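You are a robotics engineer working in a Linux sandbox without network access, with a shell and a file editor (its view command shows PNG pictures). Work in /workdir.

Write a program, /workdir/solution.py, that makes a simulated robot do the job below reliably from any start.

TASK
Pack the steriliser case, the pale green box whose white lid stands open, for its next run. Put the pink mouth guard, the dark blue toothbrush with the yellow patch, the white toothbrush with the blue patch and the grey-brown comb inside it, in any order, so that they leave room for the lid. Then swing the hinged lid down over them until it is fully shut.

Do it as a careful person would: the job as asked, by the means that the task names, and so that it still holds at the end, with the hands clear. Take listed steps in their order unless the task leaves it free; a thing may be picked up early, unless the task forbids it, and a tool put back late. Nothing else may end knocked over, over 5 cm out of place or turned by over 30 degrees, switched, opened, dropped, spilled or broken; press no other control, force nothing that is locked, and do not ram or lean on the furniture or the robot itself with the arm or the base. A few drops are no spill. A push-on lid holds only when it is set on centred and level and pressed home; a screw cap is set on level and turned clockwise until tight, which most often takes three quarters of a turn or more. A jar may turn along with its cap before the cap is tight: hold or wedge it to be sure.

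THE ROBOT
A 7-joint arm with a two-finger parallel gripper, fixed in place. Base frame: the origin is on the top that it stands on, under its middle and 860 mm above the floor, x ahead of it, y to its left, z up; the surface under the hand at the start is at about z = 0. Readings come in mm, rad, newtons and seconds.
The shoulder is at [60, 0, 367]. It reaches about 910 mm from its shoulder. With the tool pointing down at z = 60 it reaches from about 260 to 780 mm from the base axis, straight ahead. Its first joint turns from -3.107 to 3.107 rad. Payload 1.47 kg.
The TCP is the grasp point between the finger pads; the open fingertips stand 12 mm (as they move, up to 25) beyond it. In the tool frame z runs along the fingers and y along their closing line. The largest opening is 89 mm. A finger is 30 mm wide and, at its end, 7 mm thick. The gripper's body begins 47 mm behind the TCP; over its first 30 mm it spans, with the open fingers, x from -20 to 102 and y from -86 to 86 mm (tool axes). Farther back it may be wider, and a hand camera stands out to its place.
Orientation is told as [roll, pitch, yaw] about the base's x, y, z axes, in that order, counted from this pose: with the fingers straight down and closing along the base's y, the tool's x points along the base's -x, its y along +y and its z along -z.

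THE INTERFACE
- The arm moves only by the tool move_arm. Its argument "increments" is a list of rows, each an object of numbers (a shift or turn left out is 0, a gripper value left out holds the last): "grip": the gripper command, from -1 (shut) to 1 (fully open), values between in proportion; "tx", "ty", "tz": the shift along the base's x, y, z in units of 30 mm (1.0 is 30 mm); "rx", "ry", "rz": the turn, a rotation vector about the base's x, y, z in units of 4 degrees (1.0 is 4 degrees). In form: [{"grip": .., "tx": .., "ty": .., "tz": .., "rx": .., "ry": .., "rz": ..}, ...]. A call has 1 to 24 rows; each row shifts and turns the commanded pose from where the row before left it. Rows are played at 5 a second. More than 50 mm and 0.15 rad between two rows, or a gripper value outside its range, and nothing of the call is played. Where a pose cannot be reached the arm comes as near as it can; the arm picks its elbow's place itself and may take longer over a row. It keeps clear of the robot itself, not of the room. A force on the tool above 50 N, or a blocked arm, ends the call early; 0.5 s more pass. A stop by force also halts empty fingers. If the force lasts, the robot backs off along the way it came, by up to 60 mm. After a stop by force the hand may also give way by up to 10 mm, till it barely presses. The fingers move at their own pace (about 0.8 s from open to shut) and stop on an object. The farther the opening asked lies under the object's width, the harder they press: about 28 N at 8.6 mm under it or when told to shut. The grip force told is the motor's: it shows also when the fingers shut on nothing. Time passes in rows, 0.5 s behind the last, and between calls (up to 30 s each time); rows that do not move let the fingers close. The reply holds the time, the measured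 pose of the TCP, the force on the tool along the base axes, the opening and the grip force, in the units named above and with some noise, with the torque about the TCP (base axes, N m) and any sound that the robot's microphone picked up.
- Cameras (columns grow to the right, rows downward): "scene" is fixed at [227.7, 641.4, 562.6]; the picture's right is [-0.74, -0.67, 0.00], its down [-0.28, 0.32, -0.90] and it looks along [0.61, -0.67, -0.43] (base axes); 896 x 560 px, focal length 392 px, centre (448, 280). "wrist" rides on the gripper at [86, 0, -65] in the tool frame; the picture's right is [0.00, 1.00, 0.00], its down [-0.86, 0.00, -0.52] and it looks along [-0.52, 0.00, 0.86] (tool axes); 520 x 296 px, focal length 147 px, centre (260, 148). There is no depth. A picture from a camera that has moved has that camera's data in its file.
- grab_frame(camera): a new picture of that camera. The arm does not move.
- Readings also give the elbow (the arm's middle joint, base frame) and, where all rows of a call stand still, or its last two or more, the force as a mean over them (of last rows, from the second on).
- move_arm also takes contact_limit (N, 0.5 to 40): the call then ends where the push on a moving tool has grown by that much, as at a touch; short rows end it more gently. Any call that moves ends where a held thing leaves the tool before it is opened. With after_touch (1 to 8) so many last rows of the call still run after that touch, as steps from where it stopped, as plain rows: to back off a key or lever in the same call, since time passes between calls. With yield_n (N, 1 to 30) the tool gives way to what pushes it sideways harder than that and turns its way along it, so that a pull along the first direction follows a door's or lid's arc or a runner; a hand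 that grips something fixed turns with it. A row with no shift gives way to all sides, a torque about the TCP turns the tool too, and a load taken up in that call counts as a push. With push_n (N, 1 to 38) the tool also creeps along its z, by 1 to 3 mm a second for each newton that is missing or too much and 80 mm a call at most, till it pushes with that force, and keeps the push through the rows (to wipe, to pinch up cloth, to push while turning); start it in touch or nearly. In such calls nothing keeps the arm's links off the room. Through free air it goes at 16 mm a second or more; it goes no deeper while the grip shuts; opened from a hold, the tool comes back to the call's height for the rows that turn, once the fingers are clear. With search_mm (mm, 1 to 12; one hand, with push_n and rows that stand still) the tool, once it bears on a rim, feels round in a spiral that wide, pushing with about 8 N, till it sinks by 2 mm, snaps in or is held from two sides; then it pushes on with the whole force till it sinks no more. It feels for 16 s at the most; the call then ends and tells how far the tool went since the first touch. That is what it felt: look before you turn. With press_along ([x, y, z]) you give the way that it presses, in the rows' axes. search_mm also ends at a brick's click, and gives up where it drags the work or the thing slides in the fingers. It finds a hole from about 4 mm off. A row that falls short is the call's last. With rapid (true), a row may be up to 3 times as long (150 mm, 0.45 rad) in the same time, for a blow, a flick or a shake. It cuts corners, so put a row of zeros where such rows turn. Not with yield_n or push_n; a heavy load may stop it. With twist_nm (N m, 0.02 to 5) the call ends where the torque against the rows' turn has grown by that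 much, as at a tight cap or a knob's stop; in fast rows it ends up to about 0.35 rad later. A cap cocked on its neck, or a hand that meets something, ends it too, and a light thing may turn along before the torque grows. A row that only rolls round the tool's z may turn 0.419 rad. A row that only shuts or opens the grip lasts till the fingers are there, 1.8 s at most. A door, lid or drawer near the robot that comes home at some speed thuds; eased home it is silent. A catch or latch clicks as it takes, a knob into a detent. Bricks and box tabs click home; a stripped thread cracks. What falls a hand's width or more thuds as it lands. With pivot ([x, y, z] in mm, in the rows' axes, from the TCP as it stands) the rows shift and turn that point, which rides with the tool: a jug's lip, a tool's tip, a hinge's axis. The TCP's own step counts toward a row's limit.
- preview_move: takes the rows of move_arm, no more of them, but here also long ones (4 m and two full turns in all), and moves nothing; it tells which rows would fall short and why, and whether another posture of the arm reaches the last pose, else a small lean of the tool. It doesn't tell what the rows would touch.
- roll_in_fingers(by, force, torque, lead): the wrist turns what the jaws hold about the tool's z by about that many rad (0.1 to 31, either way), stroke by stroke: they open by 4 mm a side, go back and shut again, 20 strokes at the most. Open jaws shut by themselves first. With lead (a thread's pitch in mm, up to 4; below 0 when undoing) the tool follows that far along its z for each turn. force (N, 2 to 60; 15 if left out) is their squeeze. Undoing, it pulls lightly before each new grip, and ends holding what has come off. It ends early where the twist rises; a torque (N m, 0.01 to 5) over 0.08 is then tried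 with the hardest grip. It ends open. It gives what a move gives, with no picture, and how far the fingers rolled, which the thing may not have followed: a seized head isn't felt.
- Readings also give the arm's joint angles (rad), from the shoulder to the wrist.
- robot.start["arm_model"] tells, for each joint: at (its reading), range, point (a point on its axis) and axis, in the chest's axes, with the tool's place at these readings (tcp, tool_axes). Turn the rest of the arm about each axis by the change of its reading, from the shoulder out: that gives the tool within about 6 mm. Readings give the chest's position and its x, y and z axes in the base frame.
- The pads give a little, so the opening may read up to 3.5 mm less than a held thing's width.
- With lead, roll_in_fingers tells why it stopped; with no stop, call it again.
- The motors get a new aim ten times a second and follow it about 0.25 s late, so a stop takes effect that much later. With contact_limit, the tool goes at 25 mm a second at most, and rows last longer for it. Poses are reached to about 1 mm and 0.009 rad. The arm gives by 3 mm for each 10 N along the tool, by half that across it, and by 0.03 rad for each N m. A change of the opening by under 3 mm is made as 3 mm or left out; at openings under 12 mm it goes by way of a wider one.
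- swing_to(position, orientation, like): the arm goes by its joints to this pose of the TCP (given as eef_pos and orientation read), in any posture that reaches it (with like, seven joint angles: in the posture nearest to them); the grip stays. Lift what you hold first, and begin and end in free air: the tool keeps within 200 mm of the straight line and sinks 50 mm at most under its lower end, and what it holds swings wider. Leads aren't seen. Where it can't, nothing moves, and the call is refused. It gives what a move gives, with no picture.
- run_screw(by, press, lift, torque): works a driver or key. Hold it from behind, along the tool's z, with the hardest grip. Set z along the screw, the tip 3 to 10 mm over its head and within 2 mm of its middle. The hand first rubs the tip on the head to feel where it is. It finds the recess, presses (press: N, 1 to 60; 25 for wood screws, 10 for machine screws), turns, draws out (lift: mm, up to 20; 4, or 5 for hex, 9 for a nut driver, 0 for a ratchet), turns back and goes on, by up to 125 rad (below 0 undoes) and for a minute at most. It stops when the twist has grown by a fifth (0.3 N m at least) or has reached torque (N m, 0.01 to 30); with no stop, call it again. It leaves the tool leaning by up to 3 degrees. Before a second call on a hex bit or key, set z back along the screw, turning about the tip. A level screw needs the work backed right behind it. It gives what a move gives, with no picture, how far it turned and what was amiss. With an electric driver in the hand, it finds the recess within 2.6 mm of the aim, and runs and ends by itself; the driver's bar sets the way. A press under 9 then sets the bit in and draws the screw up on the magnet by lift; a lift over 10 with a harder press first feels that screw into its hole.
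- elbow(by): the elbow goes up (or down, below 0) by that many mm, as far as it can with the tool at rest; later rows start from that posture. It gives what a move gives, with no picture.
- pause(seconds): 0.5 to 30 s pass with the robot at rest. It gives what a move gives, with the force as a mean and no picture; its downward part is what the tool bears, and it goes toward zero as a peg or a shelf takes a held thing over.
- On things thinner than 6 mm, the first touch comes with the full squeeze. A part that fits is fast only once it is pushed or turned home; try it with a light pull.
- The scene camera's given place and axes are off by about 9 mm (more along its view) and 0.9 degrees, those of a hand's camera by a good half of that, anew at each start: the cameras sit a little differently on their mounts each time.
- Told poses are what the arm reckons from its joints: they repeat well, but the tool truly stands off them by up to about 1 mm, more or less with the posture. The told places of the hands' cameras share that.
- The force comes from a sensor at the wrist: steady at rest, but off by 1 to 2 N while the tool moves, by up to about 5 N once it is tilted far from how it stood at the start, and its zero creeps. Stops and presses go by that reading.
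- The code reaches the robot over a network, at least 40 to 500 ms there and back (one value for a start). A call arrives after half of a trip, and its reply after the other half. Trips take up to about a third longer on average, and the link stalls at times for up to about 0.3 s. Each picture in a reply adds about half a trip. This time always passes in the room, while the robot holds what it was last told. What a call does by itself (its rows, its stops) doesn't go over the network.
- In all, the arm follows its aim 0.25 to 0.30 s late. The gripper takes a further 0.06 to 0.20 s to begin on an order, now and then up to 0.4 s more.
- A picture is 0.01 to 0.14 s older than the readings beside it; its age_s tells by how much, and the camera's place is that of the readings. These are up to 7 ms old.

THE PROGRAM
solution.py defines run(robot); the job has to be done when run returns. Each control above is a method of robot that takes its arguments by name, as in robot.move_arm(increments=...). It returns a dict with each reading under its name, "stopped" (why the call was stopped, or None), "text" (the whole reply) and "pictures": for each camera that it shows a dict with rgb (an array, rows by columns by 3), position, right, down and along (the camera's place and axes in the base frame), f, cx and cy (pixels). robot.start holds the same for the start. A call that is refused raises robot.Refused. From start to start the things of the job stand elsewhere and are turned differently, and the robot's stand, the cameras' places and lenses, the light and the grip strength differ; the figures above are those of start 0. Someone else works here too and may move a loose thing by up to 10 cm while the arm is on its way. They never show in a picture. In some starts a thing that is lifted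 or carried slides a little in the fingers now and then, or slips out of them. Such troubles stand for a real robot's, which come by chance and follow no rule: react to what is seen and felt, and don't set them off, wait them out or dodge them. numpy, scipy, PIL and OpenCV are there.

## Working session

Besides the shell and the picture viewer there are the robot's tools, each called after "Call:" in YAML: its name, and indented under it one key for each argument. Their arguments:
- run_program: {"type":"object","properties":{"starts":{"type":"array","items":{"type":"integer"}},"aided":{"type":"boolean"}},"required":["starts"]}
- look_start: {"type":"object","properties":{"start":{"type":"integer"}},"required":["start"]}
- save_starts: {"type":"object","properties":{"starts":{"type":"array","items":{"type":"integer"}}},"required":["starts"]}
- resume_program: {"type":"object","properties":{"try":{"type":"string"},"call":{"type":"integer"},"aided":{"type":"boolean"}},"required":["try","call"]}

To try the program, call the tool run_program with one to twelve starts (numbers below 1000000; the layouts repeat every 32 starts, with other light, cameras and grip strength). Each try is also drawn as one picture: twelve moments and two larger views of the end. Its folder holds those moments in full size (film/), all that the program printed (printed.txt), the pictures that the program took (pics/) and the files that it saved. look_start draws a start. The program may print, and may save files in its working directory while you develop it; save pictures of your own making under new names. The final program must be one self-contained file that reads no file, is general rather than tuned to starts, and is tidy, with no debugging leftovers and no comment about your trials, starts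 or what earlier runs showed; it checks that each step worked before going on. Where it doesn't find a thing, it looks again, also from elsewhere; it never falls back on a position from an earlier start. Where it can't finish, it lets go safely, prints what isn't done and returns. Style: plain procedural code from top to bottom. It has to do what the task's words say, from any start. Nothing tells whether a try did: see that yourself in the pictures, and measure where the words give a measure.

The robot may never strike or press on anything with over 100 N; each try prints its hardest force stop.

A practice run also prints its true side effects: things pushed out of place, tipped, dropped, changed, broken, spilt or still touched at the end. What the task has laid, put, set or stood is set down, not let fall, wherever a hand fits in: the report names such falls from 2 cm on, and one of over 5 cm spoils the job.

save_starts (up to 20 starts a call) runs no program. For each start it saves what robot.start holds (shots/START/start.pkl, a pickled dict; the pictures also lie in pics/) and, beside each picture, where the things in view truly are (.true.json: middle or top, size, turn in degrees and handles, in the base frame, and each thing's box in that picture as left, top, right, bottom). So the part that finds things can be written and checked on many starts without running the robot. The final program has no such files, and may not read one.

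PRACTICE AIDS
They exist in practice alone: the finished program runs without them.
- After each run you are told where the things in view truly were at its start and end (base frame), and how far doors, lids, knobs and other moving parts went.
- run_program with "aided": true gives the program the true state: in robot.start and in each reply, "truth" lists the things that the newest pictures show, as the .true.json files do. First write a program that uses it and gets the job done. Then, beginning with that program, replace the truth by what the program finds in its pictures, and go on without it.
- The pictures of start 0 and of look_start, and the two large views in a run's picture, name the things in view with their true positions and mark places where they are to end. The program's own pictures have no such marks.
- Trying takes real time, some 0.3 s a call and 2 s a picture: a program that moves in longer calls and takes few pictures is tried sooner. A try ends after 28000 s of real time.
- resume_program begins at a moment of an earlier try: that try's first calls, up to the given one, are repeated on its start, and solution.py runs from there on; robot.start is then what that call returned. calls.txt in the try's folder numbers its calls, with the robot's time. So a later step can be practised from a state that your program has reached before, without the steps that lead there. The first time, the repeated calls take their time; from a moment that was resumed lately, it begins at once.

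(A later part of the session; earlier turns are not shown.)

View /workdir/v/a.jpg

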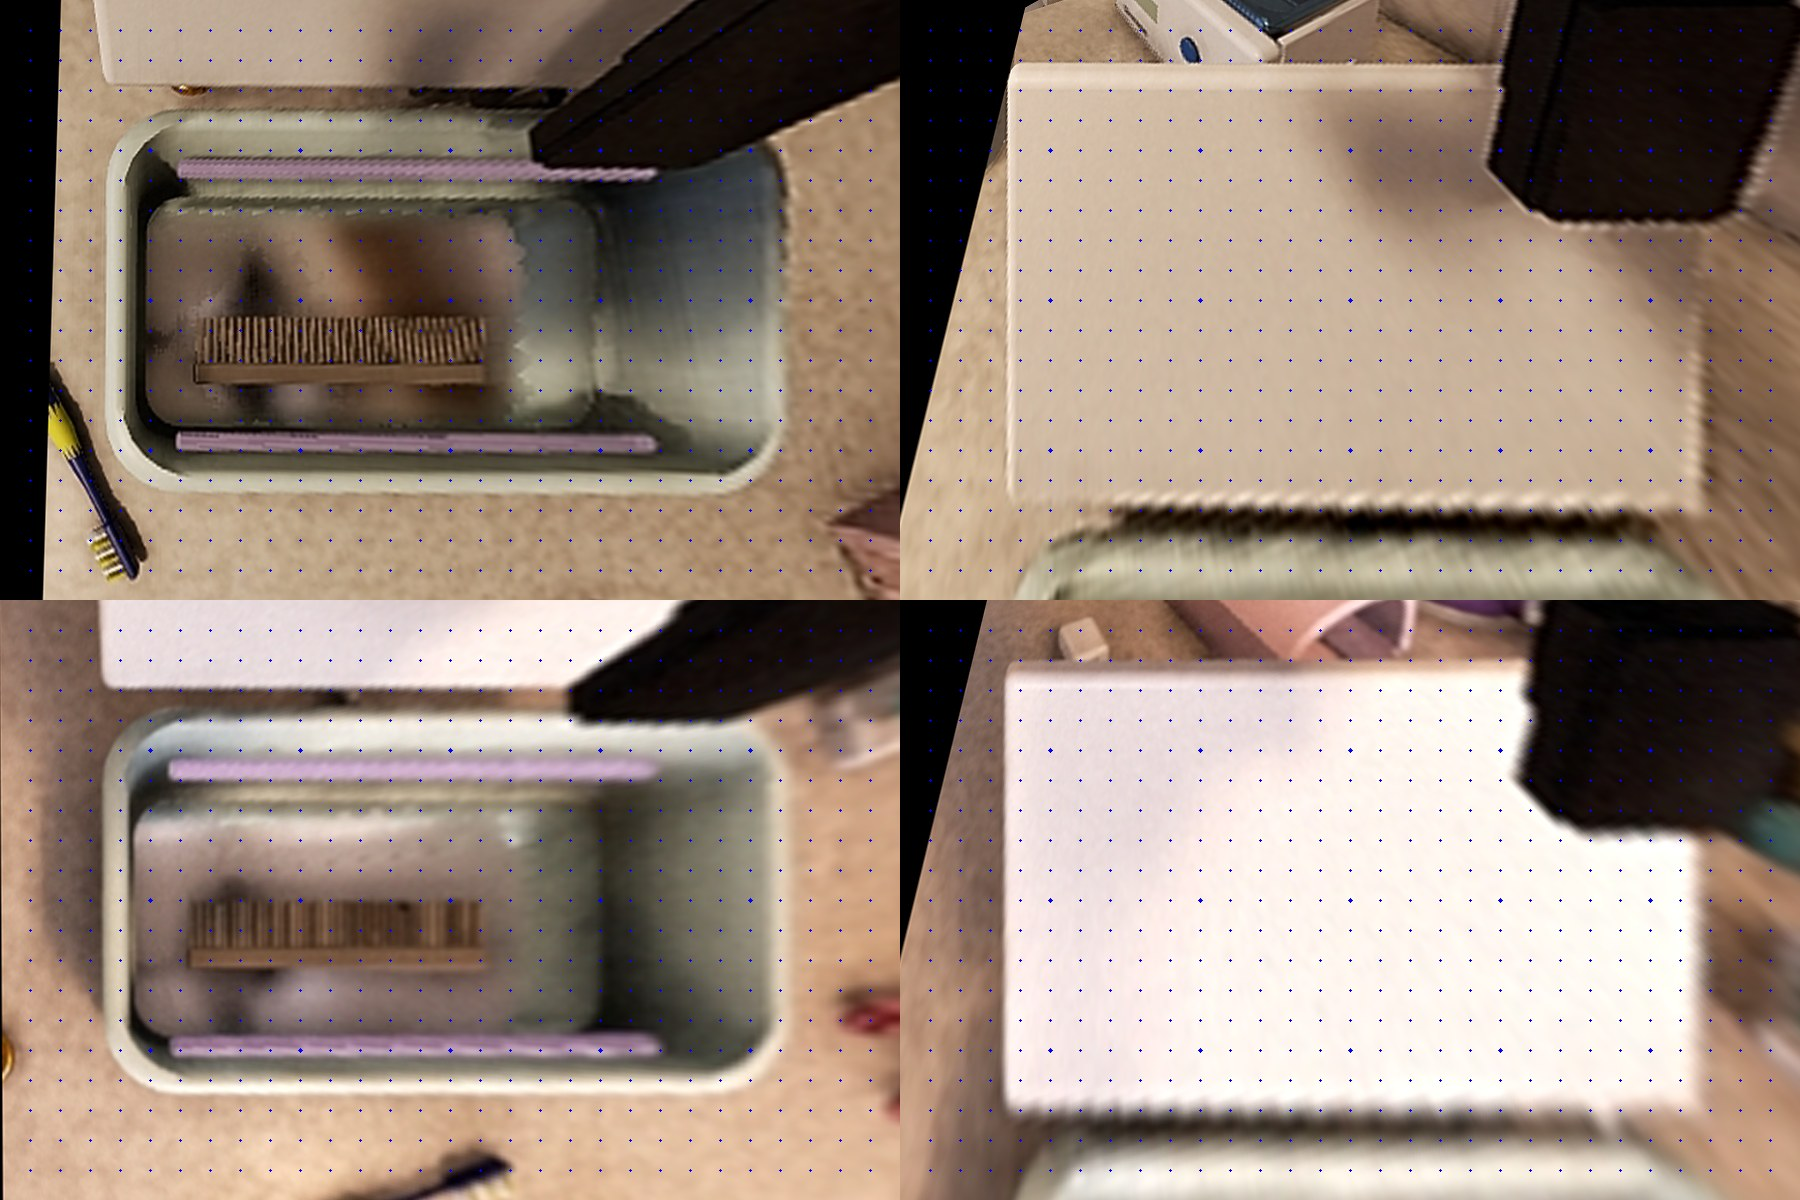

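```bash
cd /workdir; ls; wc -l src/*; nproc; free -g
```

```text
base.py
crops.py
lib.py
mont.py
pics
refcal.py
runs
shots
solution.py
src
start0
summ.py
tl.py
v
   73 src/a_head.py
  174 src/b_arm.py
   48 src/c_truth.py
  225 src/d_task.py
   13 src/dev.py
  533 total
2
               total        used        free      shared  buff/cache   available
Mem:               3           0           3           0           0           3
Swap:              0           0           0
```

```bash
cd /workdir; cat src/a_head.py src/dev.py src/b_arm.py
```

```text
"""Pack the steriliser case with the comb, two toothbrushes and the mouth guard, then shut its lid.

Lengths are in mm and angles in rad. A pose is (position, 3x3 axes) in the base frame.
"""
import itertools

import cv2
import numpy as np
from scipy.spatial.transform import Rotation

DEG = np.pi / 180
UP = np.array([0., 0., 1.])

# The case, in its own frame: origin under its middle, x along it, y toward the hinge.
CASE_HALF = np.array([115., 65.])
RIM_Z, FLOOR_Z, WALL = 70., 18., 6.
HINGE = np.array([0., 67., 73.])
LID_REACH, LID_THICK = 143., 7.

# The things in packing order: half sizes along their own x and y, height, and place in the case.
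THINGS = {
    "comb": {"half": (65, 15), "height": 6, "slot": (-15, -10)},
    "blue toothbrush": {"half": (83, 6), "height": 12, "slot": (0, 19)},
    "white toothbrush": {"half": (86, 6), "height": 12, "slot": (0, -12)},
    "mouth guard": {"half": (30, 21), "height": 12, "slot": (25, 0)},
}

TRAVEL_Z = 262.  # the empty hand passes over the open lid
CARRY_Z = 185.   # what it holds passes over the things that stand about
OPEN = 89.


class Unfinished(Exception):
    """The job can't be taken any further."""


# ---------------------------------------------------------------- geometry

def turn(axis, angle):
    return Rotation.from_euler(axis, angle).as_matrix()


def wrap(angle):
    return (angle + np.pi) % (2 * np.pi) - np.pi


def place_points(pose, points):
    return pose[0] + np.asarray(points, float) @ pose[1].T


def local_points(pose, points):
    return (np.asarray(points, float) - pose[0]) @ pose[1]


def tool_axes(heading, pitch=0., roll=0.):
    """Fingers down with the camera toward heading; pitch raises the camera, roll raises one finger."""
    return turn("z", heading) @ np.diag([1., -1., -1.]) @ turn("y", pitch) @ turn("x", roll)


def at_height(pose, z):
    return np.array([pose[0][0], pose[0][1], z]), pose[1]


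def backed_off(pose, z):
    """The pose drawn back along the fingers to the height z."""
    return pose[0] + pose[1][:, 2] * (z - pose[0][2]) / pose[1][2, 2], pose[1]


def lid_pose(case):
    """The lid's frame: origin on the hinge, its underside in the plane z = 0, its free edge toward -y."""
    return place_points(case["pose"], HINGE), case["pose"][1] @ turn("x", -case["lid"])


import builtins as _b
def print(*a):
    with open("log.txt", "a") as f: _b.print(*a, file=f)
import pickle as _pk
_LOG = []
def record(job, camera, reply):
    r = job["reply"]
    _LOG.append({"camera": camera, "truth": reply.get("truth"), "eef_pos": r["eef_pos"], "orientation": r["orientation"], "width": r["width"], "clock": r["clock"], "stage": job.get("stage")})
    _pk.dump(_LOG, open("looks.pkl", "wb"))
def trace(job, poses):
    r = job["reply"]
    extra = [l for l in r["text"].split("\n") if l.startswith("heard")]
    print("   t%.0f %s p%s e%.1f w%.1f F%s q%s %s %s" % (r["clock"], job.get("stage"), np.round(r["eef_pos"]).astype(int).tolist(), np.linalg.norm(job["aim"][0] - r["eef_pos"]), r["width"], r["contact_force"], np.round(r["joint angles"], 1).tolist(), extra or "", ("TOUCH" if "as much as was asked" in r["stopped"] else "STOP " + r["stopped"][:160]) if r["stopped"] else ""))
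# ---------------------------------------------------------------- moving the arm

def measured_pose(reply):
    return np.array(reply["eef_pos"], float), turn("xyz", reply["orientation"]) @ tool_axes(np.pi)


def bearing(job, point):
    """The direction of a point from the arm's first axis."""
    return np.arctan2(point[1] - job["shoulder"][1], point[0] - job["shoulder"][0])


def twist_of(job, pose):
    """How far the camera is turned from facing away from the robot; the last joint ends near half a turn."""
    level = Rotation.from_rotvec(-lean_of(pose)).apply(pose[1][:, 0])
    return wrap(np.arctan2(level[1], level[0]) - bearing(job, pose[0]))


def lean_of(pose):
    axis = np.cross(-UP, pose[1][:, 2])
    size = max(np.linalg.norm(axis), 1e-9)
    return axis / size * np.arcsin(min(size, 1.))


def between(job, start, goal, step, swing=7.5 * DEG):
    """Poses on the line from start to goal, turning the way that keeps the last joint in its range."""
    leans = [lean_of(pose) for pose in (start, goal)]
    headings = [bearing(job, pose[0]) + twist_of(job, pose) for pose in (start, goal)]
    angle = np.hypot(headings[1] - headings[0], 1.3 * np.linalg.norm(leans[1] - leans[0]))
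    count = int(max(np.linalg.norm(goal[0] - start[0]) / step, angle / swing)) + 1
    return [(start[0] + s * (goal[0] - start[0]),
             Rotation.from_rotvec(leans[0] + s * (leans[1] - leans[0])).as_matrix()
             @ tool_axes(headings[0] + s * (headings[1] - headings[0])))
            for s in np.arange(1, count + 1) / count]


def path_through(job, goals, step, swing=7.5 * DEG):
    poses = [job["aim"]]
    for goal in goals:
        poses += between(job, poses[-1], goal, step, swing)
    return poses


def rows_along(poses):
    rows = []
    for before, after in zip(poses, poses[1:]):
        spin = Rotation.from_matrix(after[1] @ before[1].T).as_rotvec()
        values = np.concatenate([(after[0] - before[0]) / 30, spin / (4 * DEG)])
        rows.append(dict(zip(("tx", "ty", "tz", "rx", "ry", "rz"), map(float, values))))
    return rows


def move(job, goals, step=40., opening=None, **limits):
    """Go through the goals. True if the arm got there, False if something stopped it."""
    poses = path_through(job, goals, step)
    rows = rows_along(poses)
    if opening is not None:
        rows[0]["grip"] = 2 * opening / OPEN - 1
    for first in range(0, len(rows), 24):
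        job["reply"] = job["robot"].move_arm(increments=rows[first:first + 24], **limits)
        job["aim"] = poses[min(first + 24, len(rows))]
        reached = measured_pose(job["reply"])
        trace(job, poses)
        if job["reply"]["stopped"] or np.linalg.norm(reached[0] - job["aim"][0]) > 8:
            job["aim"] = reached
            return False
    # Rows add up small errors, so the tally of the aim is drawn toward what the arm reports.
    job["aim"] = ((job["aim"][0] + reached[0]) / 2,
                  Rotation.from_matrix([job["aim"][1], reached[1]]).mean().as_matrix())
    return True


def set_grip(job, opening):
    """Drive the jaws to an opening and tell where they came to rest."""
    job["reply"] = job["robot"].move_arm(increments=[{"grip": 2 * min(opening, OPEN) / OPEN - 1}] * 2)
    trace(job, None)
    return job["reply"]["width"]


def can_follow(job, goals):
    """Ask the robot whether its joints and its own body allow this way."""
    rows = rows_along(path_through(job, goals, 130., 30 * DEG))
    try:
        reply = job["robot"].preview_move(increments=rows)
    except job["robot"].Refused:
        return False
    if "would fall short" in reply: print("   preview:", reply["text"][:150])  # DEV
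    return "would fall short" not in reply


def unfold(job, pose):
    """Swing to a pose in the plain posture: elbow up and the whole arm in one upright plane."""
    angles = Rotation.from_matrix(pose[1] @ tool_axes(np.pi).T).as_euler("xyz")
    like = [float(bearing(job, pose[0])), -0.2, 0., 2.1, 0., 1.3, float(-twist_of(job, pose))]
    try:
        job["reply"] = job["robot"].swing_to(position=pose[0].tolist(), orientation=angles.tolist(), like=like)
    except job["robot"].Refused:
        return False
    job["aim"] = pose
    trace(job, None)
    return not job["reply"]["stopped"]


# ---------------------------------------------------------------- room for the hand

def tip_reach(opening):
    """How far the fingertips stand beyond the TCP."""
    return np.interp(opening, [0, 20, 40, 60, 75, 89], [24.6, 25.2, 24.3, 21.2, 17.4, 12.3])


def box_points(low, high, spacing):
    spans = [np.linspace(a, b, int(np.ceil((b - a) / spacing)) + 1) for a, b in zip(low, high)]
    points = np.array(list(itertools.product(*spans)))
    return points[((points == low) | (points == high)).any(axis=1)]


def hand_points(opening, spacing=16.):
    """Points on the fingers, the gripper's body, its camera and the wrist, in the tool's frame."""
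    tip, gap = tip_reach(opening), opening / 2
    knuckle = np.interp(opening, [0, 20, 40, 89], [57, 65, 72, 86])
    finger = [((-15, gap, tip - 15), (15, gap + 7, tip)),
              ((-15, gap, tip - 40), (15, gap + 14, tip - 15)),
              ((-15, gap, tip - 49), (15, gap + 20, tip - 41)),
              ((-15, gap, tip - 62), (15, gap + 24, tip - 49)),
              ((-15, gap + 24, -70), (15, knuckle - 10, tip - 62)),
              ((-15, knuckle - 10, -70), (15, knuckle, tip - 70))]
    body = [((-20, -55, -80), (20, 55, -47)), ((-36, -52, -150), (36, 52, -80)),
            ((-58, -20, -130), (-36, 20, -85)), ((68, -15, -105), (102, 15, -57)),
            ((-40, -40, -250), (40, 40, -150))]
    side = np.vstack([box_points(low, high, spacing) for low, high in finger])
    return np.vstack([side, side * [1, -1, 1]] + [box_points(low, high, 1.6 * spacing) for low, high in body])


def case_boxes(case):
    """The case's walls, its two lamp tubes and its lid, each as (pose, low corner, high corner)."""
    x, y = CASE_HALF
    parts = [((-x, -y, 0), (x, WALL - y, RIM_Z)), ((-x, y - WALL, 0), (x, y, RIM_Z)),
             ((-x, -y, 0), (WALL - x, y, RIM_Z)), ((x - WALL, -y, 0), (x, y, RIM_Z)),
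             ((-90, -y, 48), (90, -49, 56)), ((-90, 49, 48), (90, y, 56)),
             ((33, -y - 8, 24), (57, -y, 46))]
    lid = (lid_pose(case), (-x, -LID_REACH, 0), (x, 0, LID_THICK))
    return [(case["pose"], low, high) for low, high in parts] + [lid]


def thing_box(name, pose):
    x, y = THINGS[name]["half"]
    return pose, (-x, -y, 0), (x, y, THINGS[name]["height"])


def stand_box():
    """The plate that the arm is bolted to."""
    return (np.zeros(3), np.eye(3)), (-165, -140, 75), (138, 225, 100)


def clearance(points, boxes):
    """The least distance from the points to the boxes, below 0 where a point is inside one."""
    least = np.inf
    for pose, low, high in boxes:
        local = local_points(pose, points)
        outside = np.maximum(np.array(low) - local, local - np.array(high))
        distance = np.linalg.norm(np.maximum(outside, 0), axis=-1) + np.minimum(outside.max(axis=-1), 0)
        least = np.minimum(least, distance.min(axis=-1))
    return least


def awkwardness(job, pose):
    """A cost that grows as the arm nears full stretch, folds up tight or runs out of wrist turn."""
    angle = bearing(job, pose[0])
    outward, along = np.array([np.cos(angle), np.sin(angle), 0.]), pose[1][:, 2]
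    across = outward - along * (outward @ along)
    wrist = pose[0] - 247 * along - 76 * across / np.linalg.norm(across) - job["shoulder"]
    return (max(0., np.linalg.norm(wrist) - 618) + 0.6 * max(0., 165 - wrist @ outward)
            + 0.5 * max(0., abs(twist_of(job, pose)) / DEG - 135) + abs(twist_of(job, pose)))
```

```bash
cd /workdir; cat src/c_truth.py src/d_task.py
```

```text
# ---------------------------------------------------------------- truth stand-in

def take(job, camera):
    reply = job["robot"].grab_frame(camera=camera)
    record(job, camera, reply)
    return reply

def learn(job, reply):
    for t in reply["truth"]:
        c = np.array(t["centre"], float)
        if t["name"] == "toothbrush":
            name = "white toothbrush" if t["size"][2] > 170 else "blue toothbrush"
            R = turn("z", (t["yaw"] + 92) * DEG)
            job["seen"][name] = (c - 6 * UP - 2 * R[:, 1], R)
        elif t["name"] in THINGS:
            job["seen"][t["name"]] = (c - THINGS[t["name"]]["height"] / 2 * UP, turn("z", t["yaw"] * DEG))
        elif t["name"] == "UV steriliser":
            job["body"] = t
        elif t["name"] == "UV steriliser lid":
            job["lidt"] = t
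    if "body" in job and "lidt" in job:
        x = -np.array(job["lidt"]["axis"]); R = turn("z", job["body"]["yaw"] * DEG) @ turn("y", -x[2])
        job["case"] = {"pose": (np.array(job["body"]["centre"]) - 35 * R[:, 2], R), "lid": job["lidt"]["now"] * DEG}

def survey_pose(job, angle):
    out = np.array([np.cos(angle), np.sin(angle), 0.])
    return job["shoulder"] * [1, 1, 0] + 400 * out + 290 * UP, tool_axes(angle, 31 * DEG)

def survey(job):
    learn(job, job["robot"].start)
    a0 = bearing(job, job["aim"][0])
    if not unfold(job, survey_pose(job, a0)): raise Unfinished("swing")
    for a in sorted((-50 * DEG, 0., 50 * DEG), reverse=bool(a0 < 0)):
        move(job, [survey_pose(job, a)])
        learn(job, take(job, "wrist"))
        if abs(a - a0) > 50 * DEG and a: learn(job, take(job, "scene"))

def check_case(job):
    learn(job, take(job, "wrist")); return True

def check_thing(job, name):
    learn(job, take(job, "wrist")); return True

def find_again(job, name):
    move(job, [at_height(job["aim"], TRAVEL_Z)], opening=OPEN)
    learn(job, take(job, "scene")); learn(job, take(job, "wrist"))


# ---------------------------------------------------------------- picking a thing up

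def grip_options(name):
    """Ways to hold a thing, in its frame: (point, heading of the tool, width held, room to open, cost)."""
    options = []
    if name == "mouth guard":
        # Its outline is half an ellipse: one jaw takes the end of a leg, the other the far side of the arch.
        half, depth = THINGS[name]["half"][0], 2 * THINGS[name]["half"][1]
        for angle in np.arange(-60, 61, 15) * DEG:
            line = np.array([np.cos(angle), np.sin(angle)]) * (1 if angle >= 0 else -1)
            arch = line * [half ** 2, depth ** 2] / np.linalg.norm(line * [half, depth])
            end = np.array([-half * np.sign(line[0]), 0])
            width = (arch - end) @ line
            options.append(((arch + end) / 2 - [0, depth / 2], angle + np.pi / 2, width, width + 17,
                            0.4 * max(0., abs(angle) / DEG - 30) + 0.1 * max(0., 30 - abs(angle) / DEG)))
        return options
    width = 2 * THINGS[name]["half"][1]
    balance, shifts = (0, (0, -20, 20, -40, 40)) if name == "comb" else (12, (0, 15, 30, 45))
    for shift, skew in itertools.product(shifts, np.array([0, -15, 15, -30, 30]) * DEG):
        room = width / np.cos(skew) + 30 * np.tan(abs(skew)) + 18
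        options.append((np.array([balance + shift, 0.]), skew, width, room, 0.25 * abs(shift) + 0.6 * abs(skew) / DEG))
    return options


def plan_grasp(job, name):
    """The best way to take a thing that leaves room for the hand and that the arm can follow."""
    pose = job["seen"][name]
    yaw = np.arctan2(pose[1][1, 0], pose[1][0, 0])
    fixed = case_boxes(job["case"]) + [stand_box()]
    loose = [thing_box(other, place) for other, place in job["seen"].items() if other != name]
    rolls = (0, -3, 3) if name != "blue toothbrush" and name != "white toothbrush" else (0, -6, 6, -12, 12)
    choices = []
    for point, heading, width, room, cost in grip_options(name):
        hand = hand_points(room)
        for flip, pitch, roll in itertools.product((0, np.pi), (0, -8, 8, -16, 16, -24, 24, -32, 32), rolls):
            axes = tool_axes(yaw + heading + flip, pitch * DEG, roll * DEG)
            lift = 1. + 15 * abs(axes[2, 0]) + (room / 2 + 7) * abs(axes[2, 1])
            tips = place_points(pose, [*point, 0]) + lift * UP
            grasp = (tips - tip_reach(width) * axes[:, 2], axes)
            total = cost + 0.3 * abs(pitch) + abs(roll) * width / 20 + awkwardness(job, grasp)
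            total += sum(30 for failed in job["failed"] if np.linalg.norm(failed[0] - grasp[0]) < 25
                         and failed[1][:, 0] @ axes[:, 0] > 0.9)
            choices.append({"pose": grasp, "width": width, "room": room, "hand": hand, "cost": total, "dev": (point, round(heading / DEG), round(flip), pitch, roll)})
    choices.sort(key=lambda choice: choice["cost"])
    clear = []
    for choice in choices:
        points = place_points(choice["pose"], choice["hand"])
        gap = clearance(points, fixed)
        if gap > 1:
            choice["cost"] += 2.5 * max(0., 12 - gap) + 3 * max(0., 5 - clearance(points, loose))
            clear.append(choice)
        if len(clear) == 300:
            break
    for choice in sorted(clear, key=lambda choice: choice["cost"])[:40]:
        if can_follow(job, way_to_hover(job, choice["pose"]) + [choice["pose"]]):
            print("  grasp", name, choice["dev"], round(choice["cost"], 1), "twist", round(twist_of(job, choice["pose"]) / DEG))  # DEV
            return choice
    return None


def way_to_hover(job, grasp):
    """The way to a pose a hand's width above a grasp: straight if that is near, else over everything."""
    hover = backed_off(grasp, grasp[0][2] + 85)
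    if np.linalg.norm(hover[0] - job["aim"][0]) < 30 and hover[1][:, 0] @ job["aim"][1][:, 0] > 0.9:
        return [hover]
    return [at_height(job["aim"], max(TRAVEL_Z, job["aim"][0][2])), backed_off(grasp, TRAVEL_Z), hover]


def pick_up(job, name):
    """Look closely, grasp and lift. Gives how the thing sits in the hand, or None."""
    for _ in range(4):
        job["stage"] = "hover " + name  # DEV
        grasp = plan_grasp(job, name)
        if grasp is None:
            return None
        before = job["seen"][name]
        move(job, way_to_hover(job, grasp["pose"]), opening=OPEN)
        if not check_thing(job, name):
            return None
        if np.linalg.norm(job["seen"][name][0] - before[0]) < 4:
            break
    else:
        return None
    job["stage"] = "grasp " + name  # DEV
    pose = grasp["pose"]
    arrived = (move(job, [backed_off(pose, pose[0][2] + 30)], 25., grasp["room"])
               and move(job, [pose], 3., contact_limit=5))
    if arrived:
        width = set_grip(job, 0)
        held = local_points(measured_pose(job["reply"]), job["seen"][name][0]), pose[1].T @ job["seen"][name][1]
        if abs(width - grasp["width"]) < 7 and move(job, [backed_off(pose, pose[0][2] + 40)], 10.):
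            return {"pose": held, "width": width, "up": pose[1][2]}
    job["failed"].append(pose)
    set_grip(job, grasp["room"])
    move(job, [backed_off(job["aim"], pose[0][2] + 85)], 20.)
    return None


# ---------------------------------------------------------------- laying it in the case

def plan_release(job, name, held):
    """The pose, in the case's frame, that lays the thing nearest its place with room for the hand."""
    origin = (np.zeros(3), np.eye(3))
    boxes = case_boxes({"pose": origin, "lid": job["case"]["lid"]})
    hand = hand_points(held["width"] + 8)
    body = place_points(held["pose"], box_points(*thing_box(name, origin)[1:], 200.))
    headings = np.arange(-120, -59, 15) if name == "mouth guard" else (0, 180)
    shifts = np.array(list(itertools.product(np.arange(-30., 31, 10), np.arange(-30., 31, 3), [0.])))
    level = np.arcsin(held["up"][0])
    best = (np.inf, None)
    for heading, share, roll in itertools.product(headings, (1, 0.6, 0.3), (0, -8, 8, -15, 15)):
        axes = tool_axes(heading * DEG, share * level, roll * DEG)
        corners = body @ axes.T
        spot = np.array([*THINGS[name]["slot"], 0.]) - corners.mean(axis=0)
        spot[2] = FLOOR_Z - min(corners[:, 2].min(), (hand @ axes.T)[:, 2].min())
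        spots = spot + shifts
        gap = clearance(spots[:, None] + hand @ axes.T, boxes)
        margin = ([105, 47] - np.abs(spots[:, None] + corners)[..., :2]).min(axis=(1, 2))
        drop = spot[2] + corners[:, 2].mean() - FLOOR_Z
        cost = np.linalg.norm(shifts, axis=1) + 4 * np.maximum(0, 8 - gap) + 4 * np.maximum(0, 8 - margin)
        cost += drop + 0.2 * abs(roll) + awkwardness(job, in_case(job, (spot, axes)))
        if cost.min() < best[0]:
            best = (cost.min(), (spots[cost.argmin()], axes))
            dev = (heading, round(share * level / DEG), roll, spots[cost.argmin()].round(), gap[cost.argmin()].round(1), margin[cost.argmin()].round(1), round(drop))  # DEV
    print("  release", name, dev)  # DEV
    return best[1]


def in_case(job, pose):
    return place_points(job["case"]["pose"], pose[0]), job["case"]["pose"][1] @ pose[1]


def way_to_case(job, name, held, goal):
    """The way for a loaded hand to a pose over the case, raised as far as it takes to pass the lid."""
    load = np.vstack([hand_points(held["width"]), place_points(held["pose"], box_points(*thing_box(name, None)[1:], 12.))])
    for z in (CARRY_Z, TRAVEL_Z + 10):
        goals = [backed_off(job["aim"], z), at_height(goal, z), goal]
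        points = np.array([place_points(pose, load) for pose in path_through(job, goals, 15.)])
        if clearance(points, case_boxes(job["case"])[-1:]).min() > 12:
            break
    return goals


def lay_in(job, name, held):
    """Carry the thing over the case, lower it till it touches and let go. True if that was done."""
    release = plan_release(job, name, held)
    over = (np.array([release[0][0], -25., 150.]), release[1])
    job["stage"] = "carry " + name  # DEV
    for _ in range(3):
        goal = in_case(job, over)
        if not move(job, way_to_case(job, name, held, goal), 25.) or not check_case(job):
            return False
        if np.linalg.norm(in_case(job, over)[0] - goal[0]) < 10:
            break
    job["stage"] = "lower " + name  # DEV
    z = release[0][2]
    if not move(job, [in_case(job, at_height(release, z + 75))], 20.):
        return False
    if move(job, [in_case(job, at_height(release, z + 28))], 5., contact_limit=4):
        move(job, [in_case(job, at_height(release, z - 5))], 1.5, contact_limit=2.5)
    height = local_points(job["case"]["pose"], job["reply"]["eef_pos"])[2] - z
    print("  height", name, round(height, 1), job["reply"]["torque"])  # DEV
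    if job["reply"]["width"] < held["width"] - 5:
        return False
    if height > 27:
        raise Unfinished("stopped high")
    set_grip(job, held["width"] + 9)
    move(job, [in_case(job, at_height(release, z + 75))], 15.)
    move(job, [in_case(job, over)], opening=OPEN)
    job["stage"] = "laid " + name  # DEV
    check_case(job)
    return True


# ---------------------------------------------------------------- shutting the lid

def jaws_round_lid(angle, heading, along):
    """The pose, in the case's frame, in which the lid's free edge leans on the inside of the front finger."""
    lean = max(0., 30 * DEG - angle)
    axes = turn("x", lean) @ tool_axes(heading)
    edge = HINGE + turn("x", -angle) @ [along, -LID_REACH, 0]
    return edge + turn("x", lean) @ [0, 25., tip_reach(50.) - 14], axes


def shut_lid(job):
    job["stage"] = "lid"  # DEV
    heading = min((0., np.pi), key=lambda h: sum(awkwardness(job, in_case(job, jaws_round_lid(a, h, 0.))) for a in (0, 1.6)))
    start = jaws_round_lid(job["case"]["lid"] - 8 * DEG, heading, 0.)
    move(job, [at_height(job["aim"], TRAVEL_Z), at_height(in_case(job, (np.array([0., 0., 0.]), start[1])), TRAVEL_Z)], opening=50.)
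    check_case(job)
    first = job["case"]["lid"] - 8 * DEG
    start = in_case(job, jaws_round_lid(first, heading, 0.))
    move(job, [at_height(start, TRAVEL_Z)])
    move(job, [start], 4., contact_limit=4)
    arc = [in_case(job, jaws_round_lid(a, heading, 0.)) for a in np.interp(np.arange(48), [0, 16, 32, 47], [first, 45 * DEG, 8 * DEG, -1 * DEG])]
    move(job, arc, contact_limit=8)
    end = jaws_round_lid(-1 * DEG, heading, 0.)
    move(job, [in_case(job, (end[0] + [0, -14, 3], end[1]))], 3., contact_limit=8)
    move(job, [in_case(job, (end[0] + [0, -25, 40], end[1])), in_case(job, (np.array([0, -40., 135.]), tool_axes(heading)))], 15.)
    set_grip(job, 0)
    move(job, [in_case(job, (np.array([0, -40., 98.]), tool_axes(heading)))], 1.6, contact_limit=4)
    print("  lid top", local_points(job["case"]["pose"], job["reply"]["eef_pos"])[2] - tip_reach(0))  # DEV
    move(job, [at_height(job["aim"], 220.)], opening=OPEN)
    job["stage"] = "end"  # DEV
    check_case(job)


def run(robot):
    job = {"robot": robot, "reply": robot.start, "aim": measured_pose(robot.start), "seen": {}, "failed": [],
           "shoulder": np.add(robot.start["chest position"], robot.start["arm_model"]["point"][1])}
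    job["stage"] = "survey"
    survey(job)
    job["stage"] = "case"
    over = min((in_case(job, (np.array([0., -10., TRAVEL_Z]), tool_axes(h))) for h in (0, np.pi)), key=lambda p: awkwardness(job, p))
    move(job, [over]); check_case(job)
    for name in THINGS:
        for _ in range(4):
            held = pick_up(job, name)
            if held and lay_in(job, name, held):
                break
            print("  RETRY", name)
            job["stage"] = "lost " + name
            find_again(job, name)
            if np.all(np.abs(local_points(job["case"]["pose"], job["seen"][name][0])[:2]) < CASE_HALF): break
    shut_lid(job)
```

```bash
cd /workdir; cat lib.py tl.py refcal.py mont.py summ.py base.py
```

```text
import json,pickle,numpy as np,cv2
from PIL import Image,ImageDraw
def load(s): return pickle.load(open(f'/workdir/shots/{s}/start.pkl','rb'))
def truth(s):
    T={}
    for c in ('scene','wrist'):
        for t in json.load(open(f'/workdir/shots/{s}/pics/000_{c}.true.json'))['things']:
            n=t['name']
            if n=='toothbrush': n+=str(int(t['size'][2]))
            T.setdefault(n,t)
    return T
def loadpic(f):
    d=json.load(open(f[:-4]+'.json'))
    for k in ('position','right','down','along'): d[k]=np.array(d[k])
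    d['rgb']=np.array(Image.open(f).convert('RGB'))
    return d
def proj(p,P):
    d=np.asarray(P,float)-p['position']
    z=d@p['along']
    return np.stack([p['cx']+p['f']*(d@p['right'])/z,p['cy']+p['f']*(d@p['down'])/z],-1)
def ray(p,u,v):
    return p['along']+p['right']*(u-p['cx'])/p['f']+p['down']*(v-p['cy'])/p['f']
def onplane(p,u,v,z):
    r=ray(p,u,v); return p['position']+r*(z-p['position'][2])/r[2]
def patch(p,o,ex,ey,nx,ny,step):
    a=(np.arange(nx)-(nx-1)/2)*step;b=(np.arange(ny)-(ny-1)/2)*step
    P=np.array(o)+a[None,:,None]*np.array(ex)+b[:,None,None]*np.array(ey)
    uv=(proj(p,P)-0.5).astype(np.float32)
    return cv2.remap(p['rgb'],uv[...,0],uv[...,1],cv2.INTER_CUBIC)
def grid(ims,cols,out,labels=None):
    h=max(i.shape[0] for i in ims);w=max(i.shape[1] for i in ims)
    rows=(len(ims)+cols-1)//cols
    M=Image.new('RGB',(cols*w,rows*h))
    for i,im in enumerate(ims):
        im=Image.fromarray(im).convert('RGB')
        if labels: ImageDraw.Draw(im).text((2,2),str(labels[i]),fill=(0,255,255))
        M.paste(im,(i%cols*w,i//cols*h))
    M.save(out,quality=88)
import sys,pickle,numpy as np,glob
from lib import *
from base import tool
def looks(d):
    L=pickle.load(open(d+'/looks.pkl','rb'))
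    fs=[f for f in sorted(glob.glob(d+'/pics/*.png')) if not f.split('/')[-1].startswith('000')]
    assert len(fs)==len(L),(d,len(fs),len(L))
    for l,f in zip(L,fs): l['file']=f
    return L
def tname(t):
    if t['name']=='toothbrush': return 'white toothbrush' if t['size'][2]>170 else 'blue toothbrush'
    return t['name']
if __name__=='__main__':
  for d in sys.argv[1:]:
    d=glob.glob(f'runs/{d}*')[0]; print(d); last={}
    for l in looks(d):
        o=''
        for t in l['truth'] or []:
            n=tname(t)
            if n=='UV steriliser lid': v=(t['now'],)
            elif n in('UV steriliser','comb','mouth guard','white toothbrush','blue toothbrush'): v=tuple(map(int,(*t['centre'],t['yaw'],t['tilt'],*t['foot_top_z'])))
            else: continue
            if n in last and last[n]!=v:
                o+=f' | {n[:5] if "lid" not in n else "lid"} {v}'
                if l['stage']=='carry '+n: o+=' inhand '+str(np.round((np.array(t['centre'])-l['eef_pos'])@tool(l)))
            last[n]=v
        if o: print(' ',l['file'][-13:-10],int(l['clock']),l['stage'],o)
from tl import *
from scipy.optimize import least_squares
from scipy.spatial.transform import Rotation as Rot
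import os
def fix(p,c):
    A=np.array([p['right'],p['down'],p['along']]).T
    B=A@Rot.from_rotvec(c[3:]).as_matrix()
    return dict(p,position=p['position']+A@c[:3],right=B[:,0],down=B[:,1],along=B[:,2])
def refcal(d):
    if os.path.exists('v/cal_'+os.path.basename(d)+'.npy'): return np.load('v/cal_'+os.path.basename(d)+'.npy')
    P=[loadpic(l['file']) for l in looks(d) if l['camera']=='wrist']+[loadpic(d+'/pics/000_wrist.png')]
    sift=cv2.SIFT_create(contrastThreshold=.02,enable_precise_upscale=True)
    K=[sift.detectAndCompute(cv2.cvtColor(p['rgb'],cv2.COLOR_RGB2GRAY),None) for p in P]
    M=[]
    for i in range(len(P)):
        for j in range(i):
            if np.linalg.norm(P[i]['position']-P[j]['position'])<60: continue
            for a,b in cv2.BFMatcher().knnMatch(K[i][1],K[j][1],k=2):
                u,v=np.array(K[i][0][a.queryIdx].pt),np.array(K[j][0][a.trainIdx].pt)
                if a.distance<.72*b.distance and np.linalg.norm(u-v)>3: M.append((i,j,*u,*v))
    M=np.array(M);I=M[:,0].astype(int);J=M[:,1].astype(int)
    n=lambda u:np.c_[(u[:,0]+.5-260)/147.3,(u[:,1]+.5-148)/147.3,np.ones(len(u))]
    a,b=n(M[:,2:4]),n(M[:,4:6])
    def res(c):
        Q=[fix(p,c) for p in P];A=np.array([[q['right'],q['down'],q['along']] for q in Q]);T=np.array([q['position'] for q in Q])
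        ra=np.einsum('ni,nij->nj',a,A[I]);rb=np.einsum('ni,nij->nj',b,A[J]);t=T[J]-T[I]
        la=np.einsum('nij,nj->ni',A[I],np.cross(t,rb));lb=np.einsum('nij,nj->ni',A[J],np.cross(t,ra))
        return 147.3*(la*a).sum(1)/np.sqrt((la[:,:2]**2).sum(1)+(lb[:,:2]**2).sum(1))
    c=np.zeros(6)
    for s in (4,1.5,.5): c=least_squares(res,c,loss='cauchy',f_scale=s,x_scale=[1,1,1,.003,.003,.003]).x
    r=res(c);print(d,len(M),(abs(r)<1).sum(),np.median(abs(r[abs(r)<2])).round(2),c[:3].round(1),np.degrees(c[3:]).round(2))
    np.save('v/cal_'+os.path.basename(d)+'.npy',c);return c
if __name__=='__main__':
    for d in sys.argv[1:]: refcal(d)
import sys
from PIL import Image,ImageDraw
def mont(files,out,cols=3,w=600):
    ims=[Image.open(f).convert('RGB') for f in files]
    h=int(w*ims[0].size[1]/ims[0].size[0])
    rows=(len(ims)+cols-1)//cols
    M=Image.new('RGB',(cols*w,rows*h))
    for i,(im,f) in enumerate(zip(ims,files)):
        im=im.resize((w,h),Image.LANCZOS); ImageDraw.Draw(im).text((3,3),f[-34:],fill=(255,255,0))
        M.paste(im,((i%cols)*w,(i//cols)*h))
    M.save(out)
if __name__=='__main__':
    mont(sys.argv[4:],sys.argv[1],int(sys.argv[2]),int(sys.argv[3]))
import json,glob,pickle,math
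for s in range(32):
    T={}
    for c in ('scene','wrist'):
        for t in json.load(open(f'shots/{s}/pics/000_{c}.true.json'))['things']:
            n=t['name']
            if n=='toothbrush': n+=str(int(t['size'][2]))
            T.setdefault(n,t); T[n].setdefault('in',''); T[n]['in']+=c[0]
    st=pickle.load(open(f'shots/{s}/start.pkl','rb'))
    o=f'{s:2d}'
    for n in ('UV steriliser','comb','mouth guard','toothbrush172','toothbrush165'):
        t=T.get(n)
        if t is None: o+=' | none'; continue
        c=t['centre']
        o+=f" | {c[0]:4.0f} {c[1]:4.0f} r{math.hypot(c[0],c[1]):3.0f} y{t['yaw']:4.0f} {t['in']:2s}"
        if n=='UV steriliser': o+=f" t{t['tilt']} lid {T['UV steriliser lid']['now']}"
    print(o)
import numpy as np, pickle
from scipy.spatial.transform import Rotation as Rot
DOWN=np.diag([-1.,1.,-1.])
S={}
def tool(rep): return Rot.from_euler('xyz',rep['orientation']).as_matrix()@DOWN
def yawR(deg): return Rot.from_euler('z',deg,degrees=True).as_matrix()@DOWN
def rows_to(p0,R0,p,R,grip=None,step=45.,turn=8.):
    d=np.array(p,float)-p0; w=Rot.from_matrix(R@R0.T).as_rotvec(degrees=True)
    n=max(1,int(np.ceil(max(np.linalg.norm(d)/step,np.linalg.norm(w)/turn))))
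    r=dict(zip(('tx','ty','tz','rx','ry','rz'),map(float,list(d/n/30)+list(w/n/4))))
    if grip is not None: r['grip']=float(grip/44.5-1)
    return [dict(r) for _ in range(n)]
def go(robot,p,R=None,grip=None,step=45.,turn=8.,**k):
    rep=S.get('r',robot.start)
    R0=tool(rep)
    if R is None: R=R0
    rows=rows_to(np.array(rep['eef_pos']),R0,p,R,grip,step,turn)
    for i in range(0,len(rows),24):
        rep=robot.move_arm(increments=rows[i:i+24],**k); S['r']=rep
        if rep['stopped']: print('STOP',rep['stopped']); break
    print('go',np.round(p),rep['eef_pos'],rep['orientation'],'F',rep['contact_force'],'w',rep['width'],rep['joint angles'],'t',rep['clock'])
    return rep
def prev(robot,p,R):
    rep=S.get('r',robot.start)
    rows=rows_to(np.array(rep['eef_pos']),tool(rep),p,R,None,100,30)
    return robot.preview_move(increments=rows)
```

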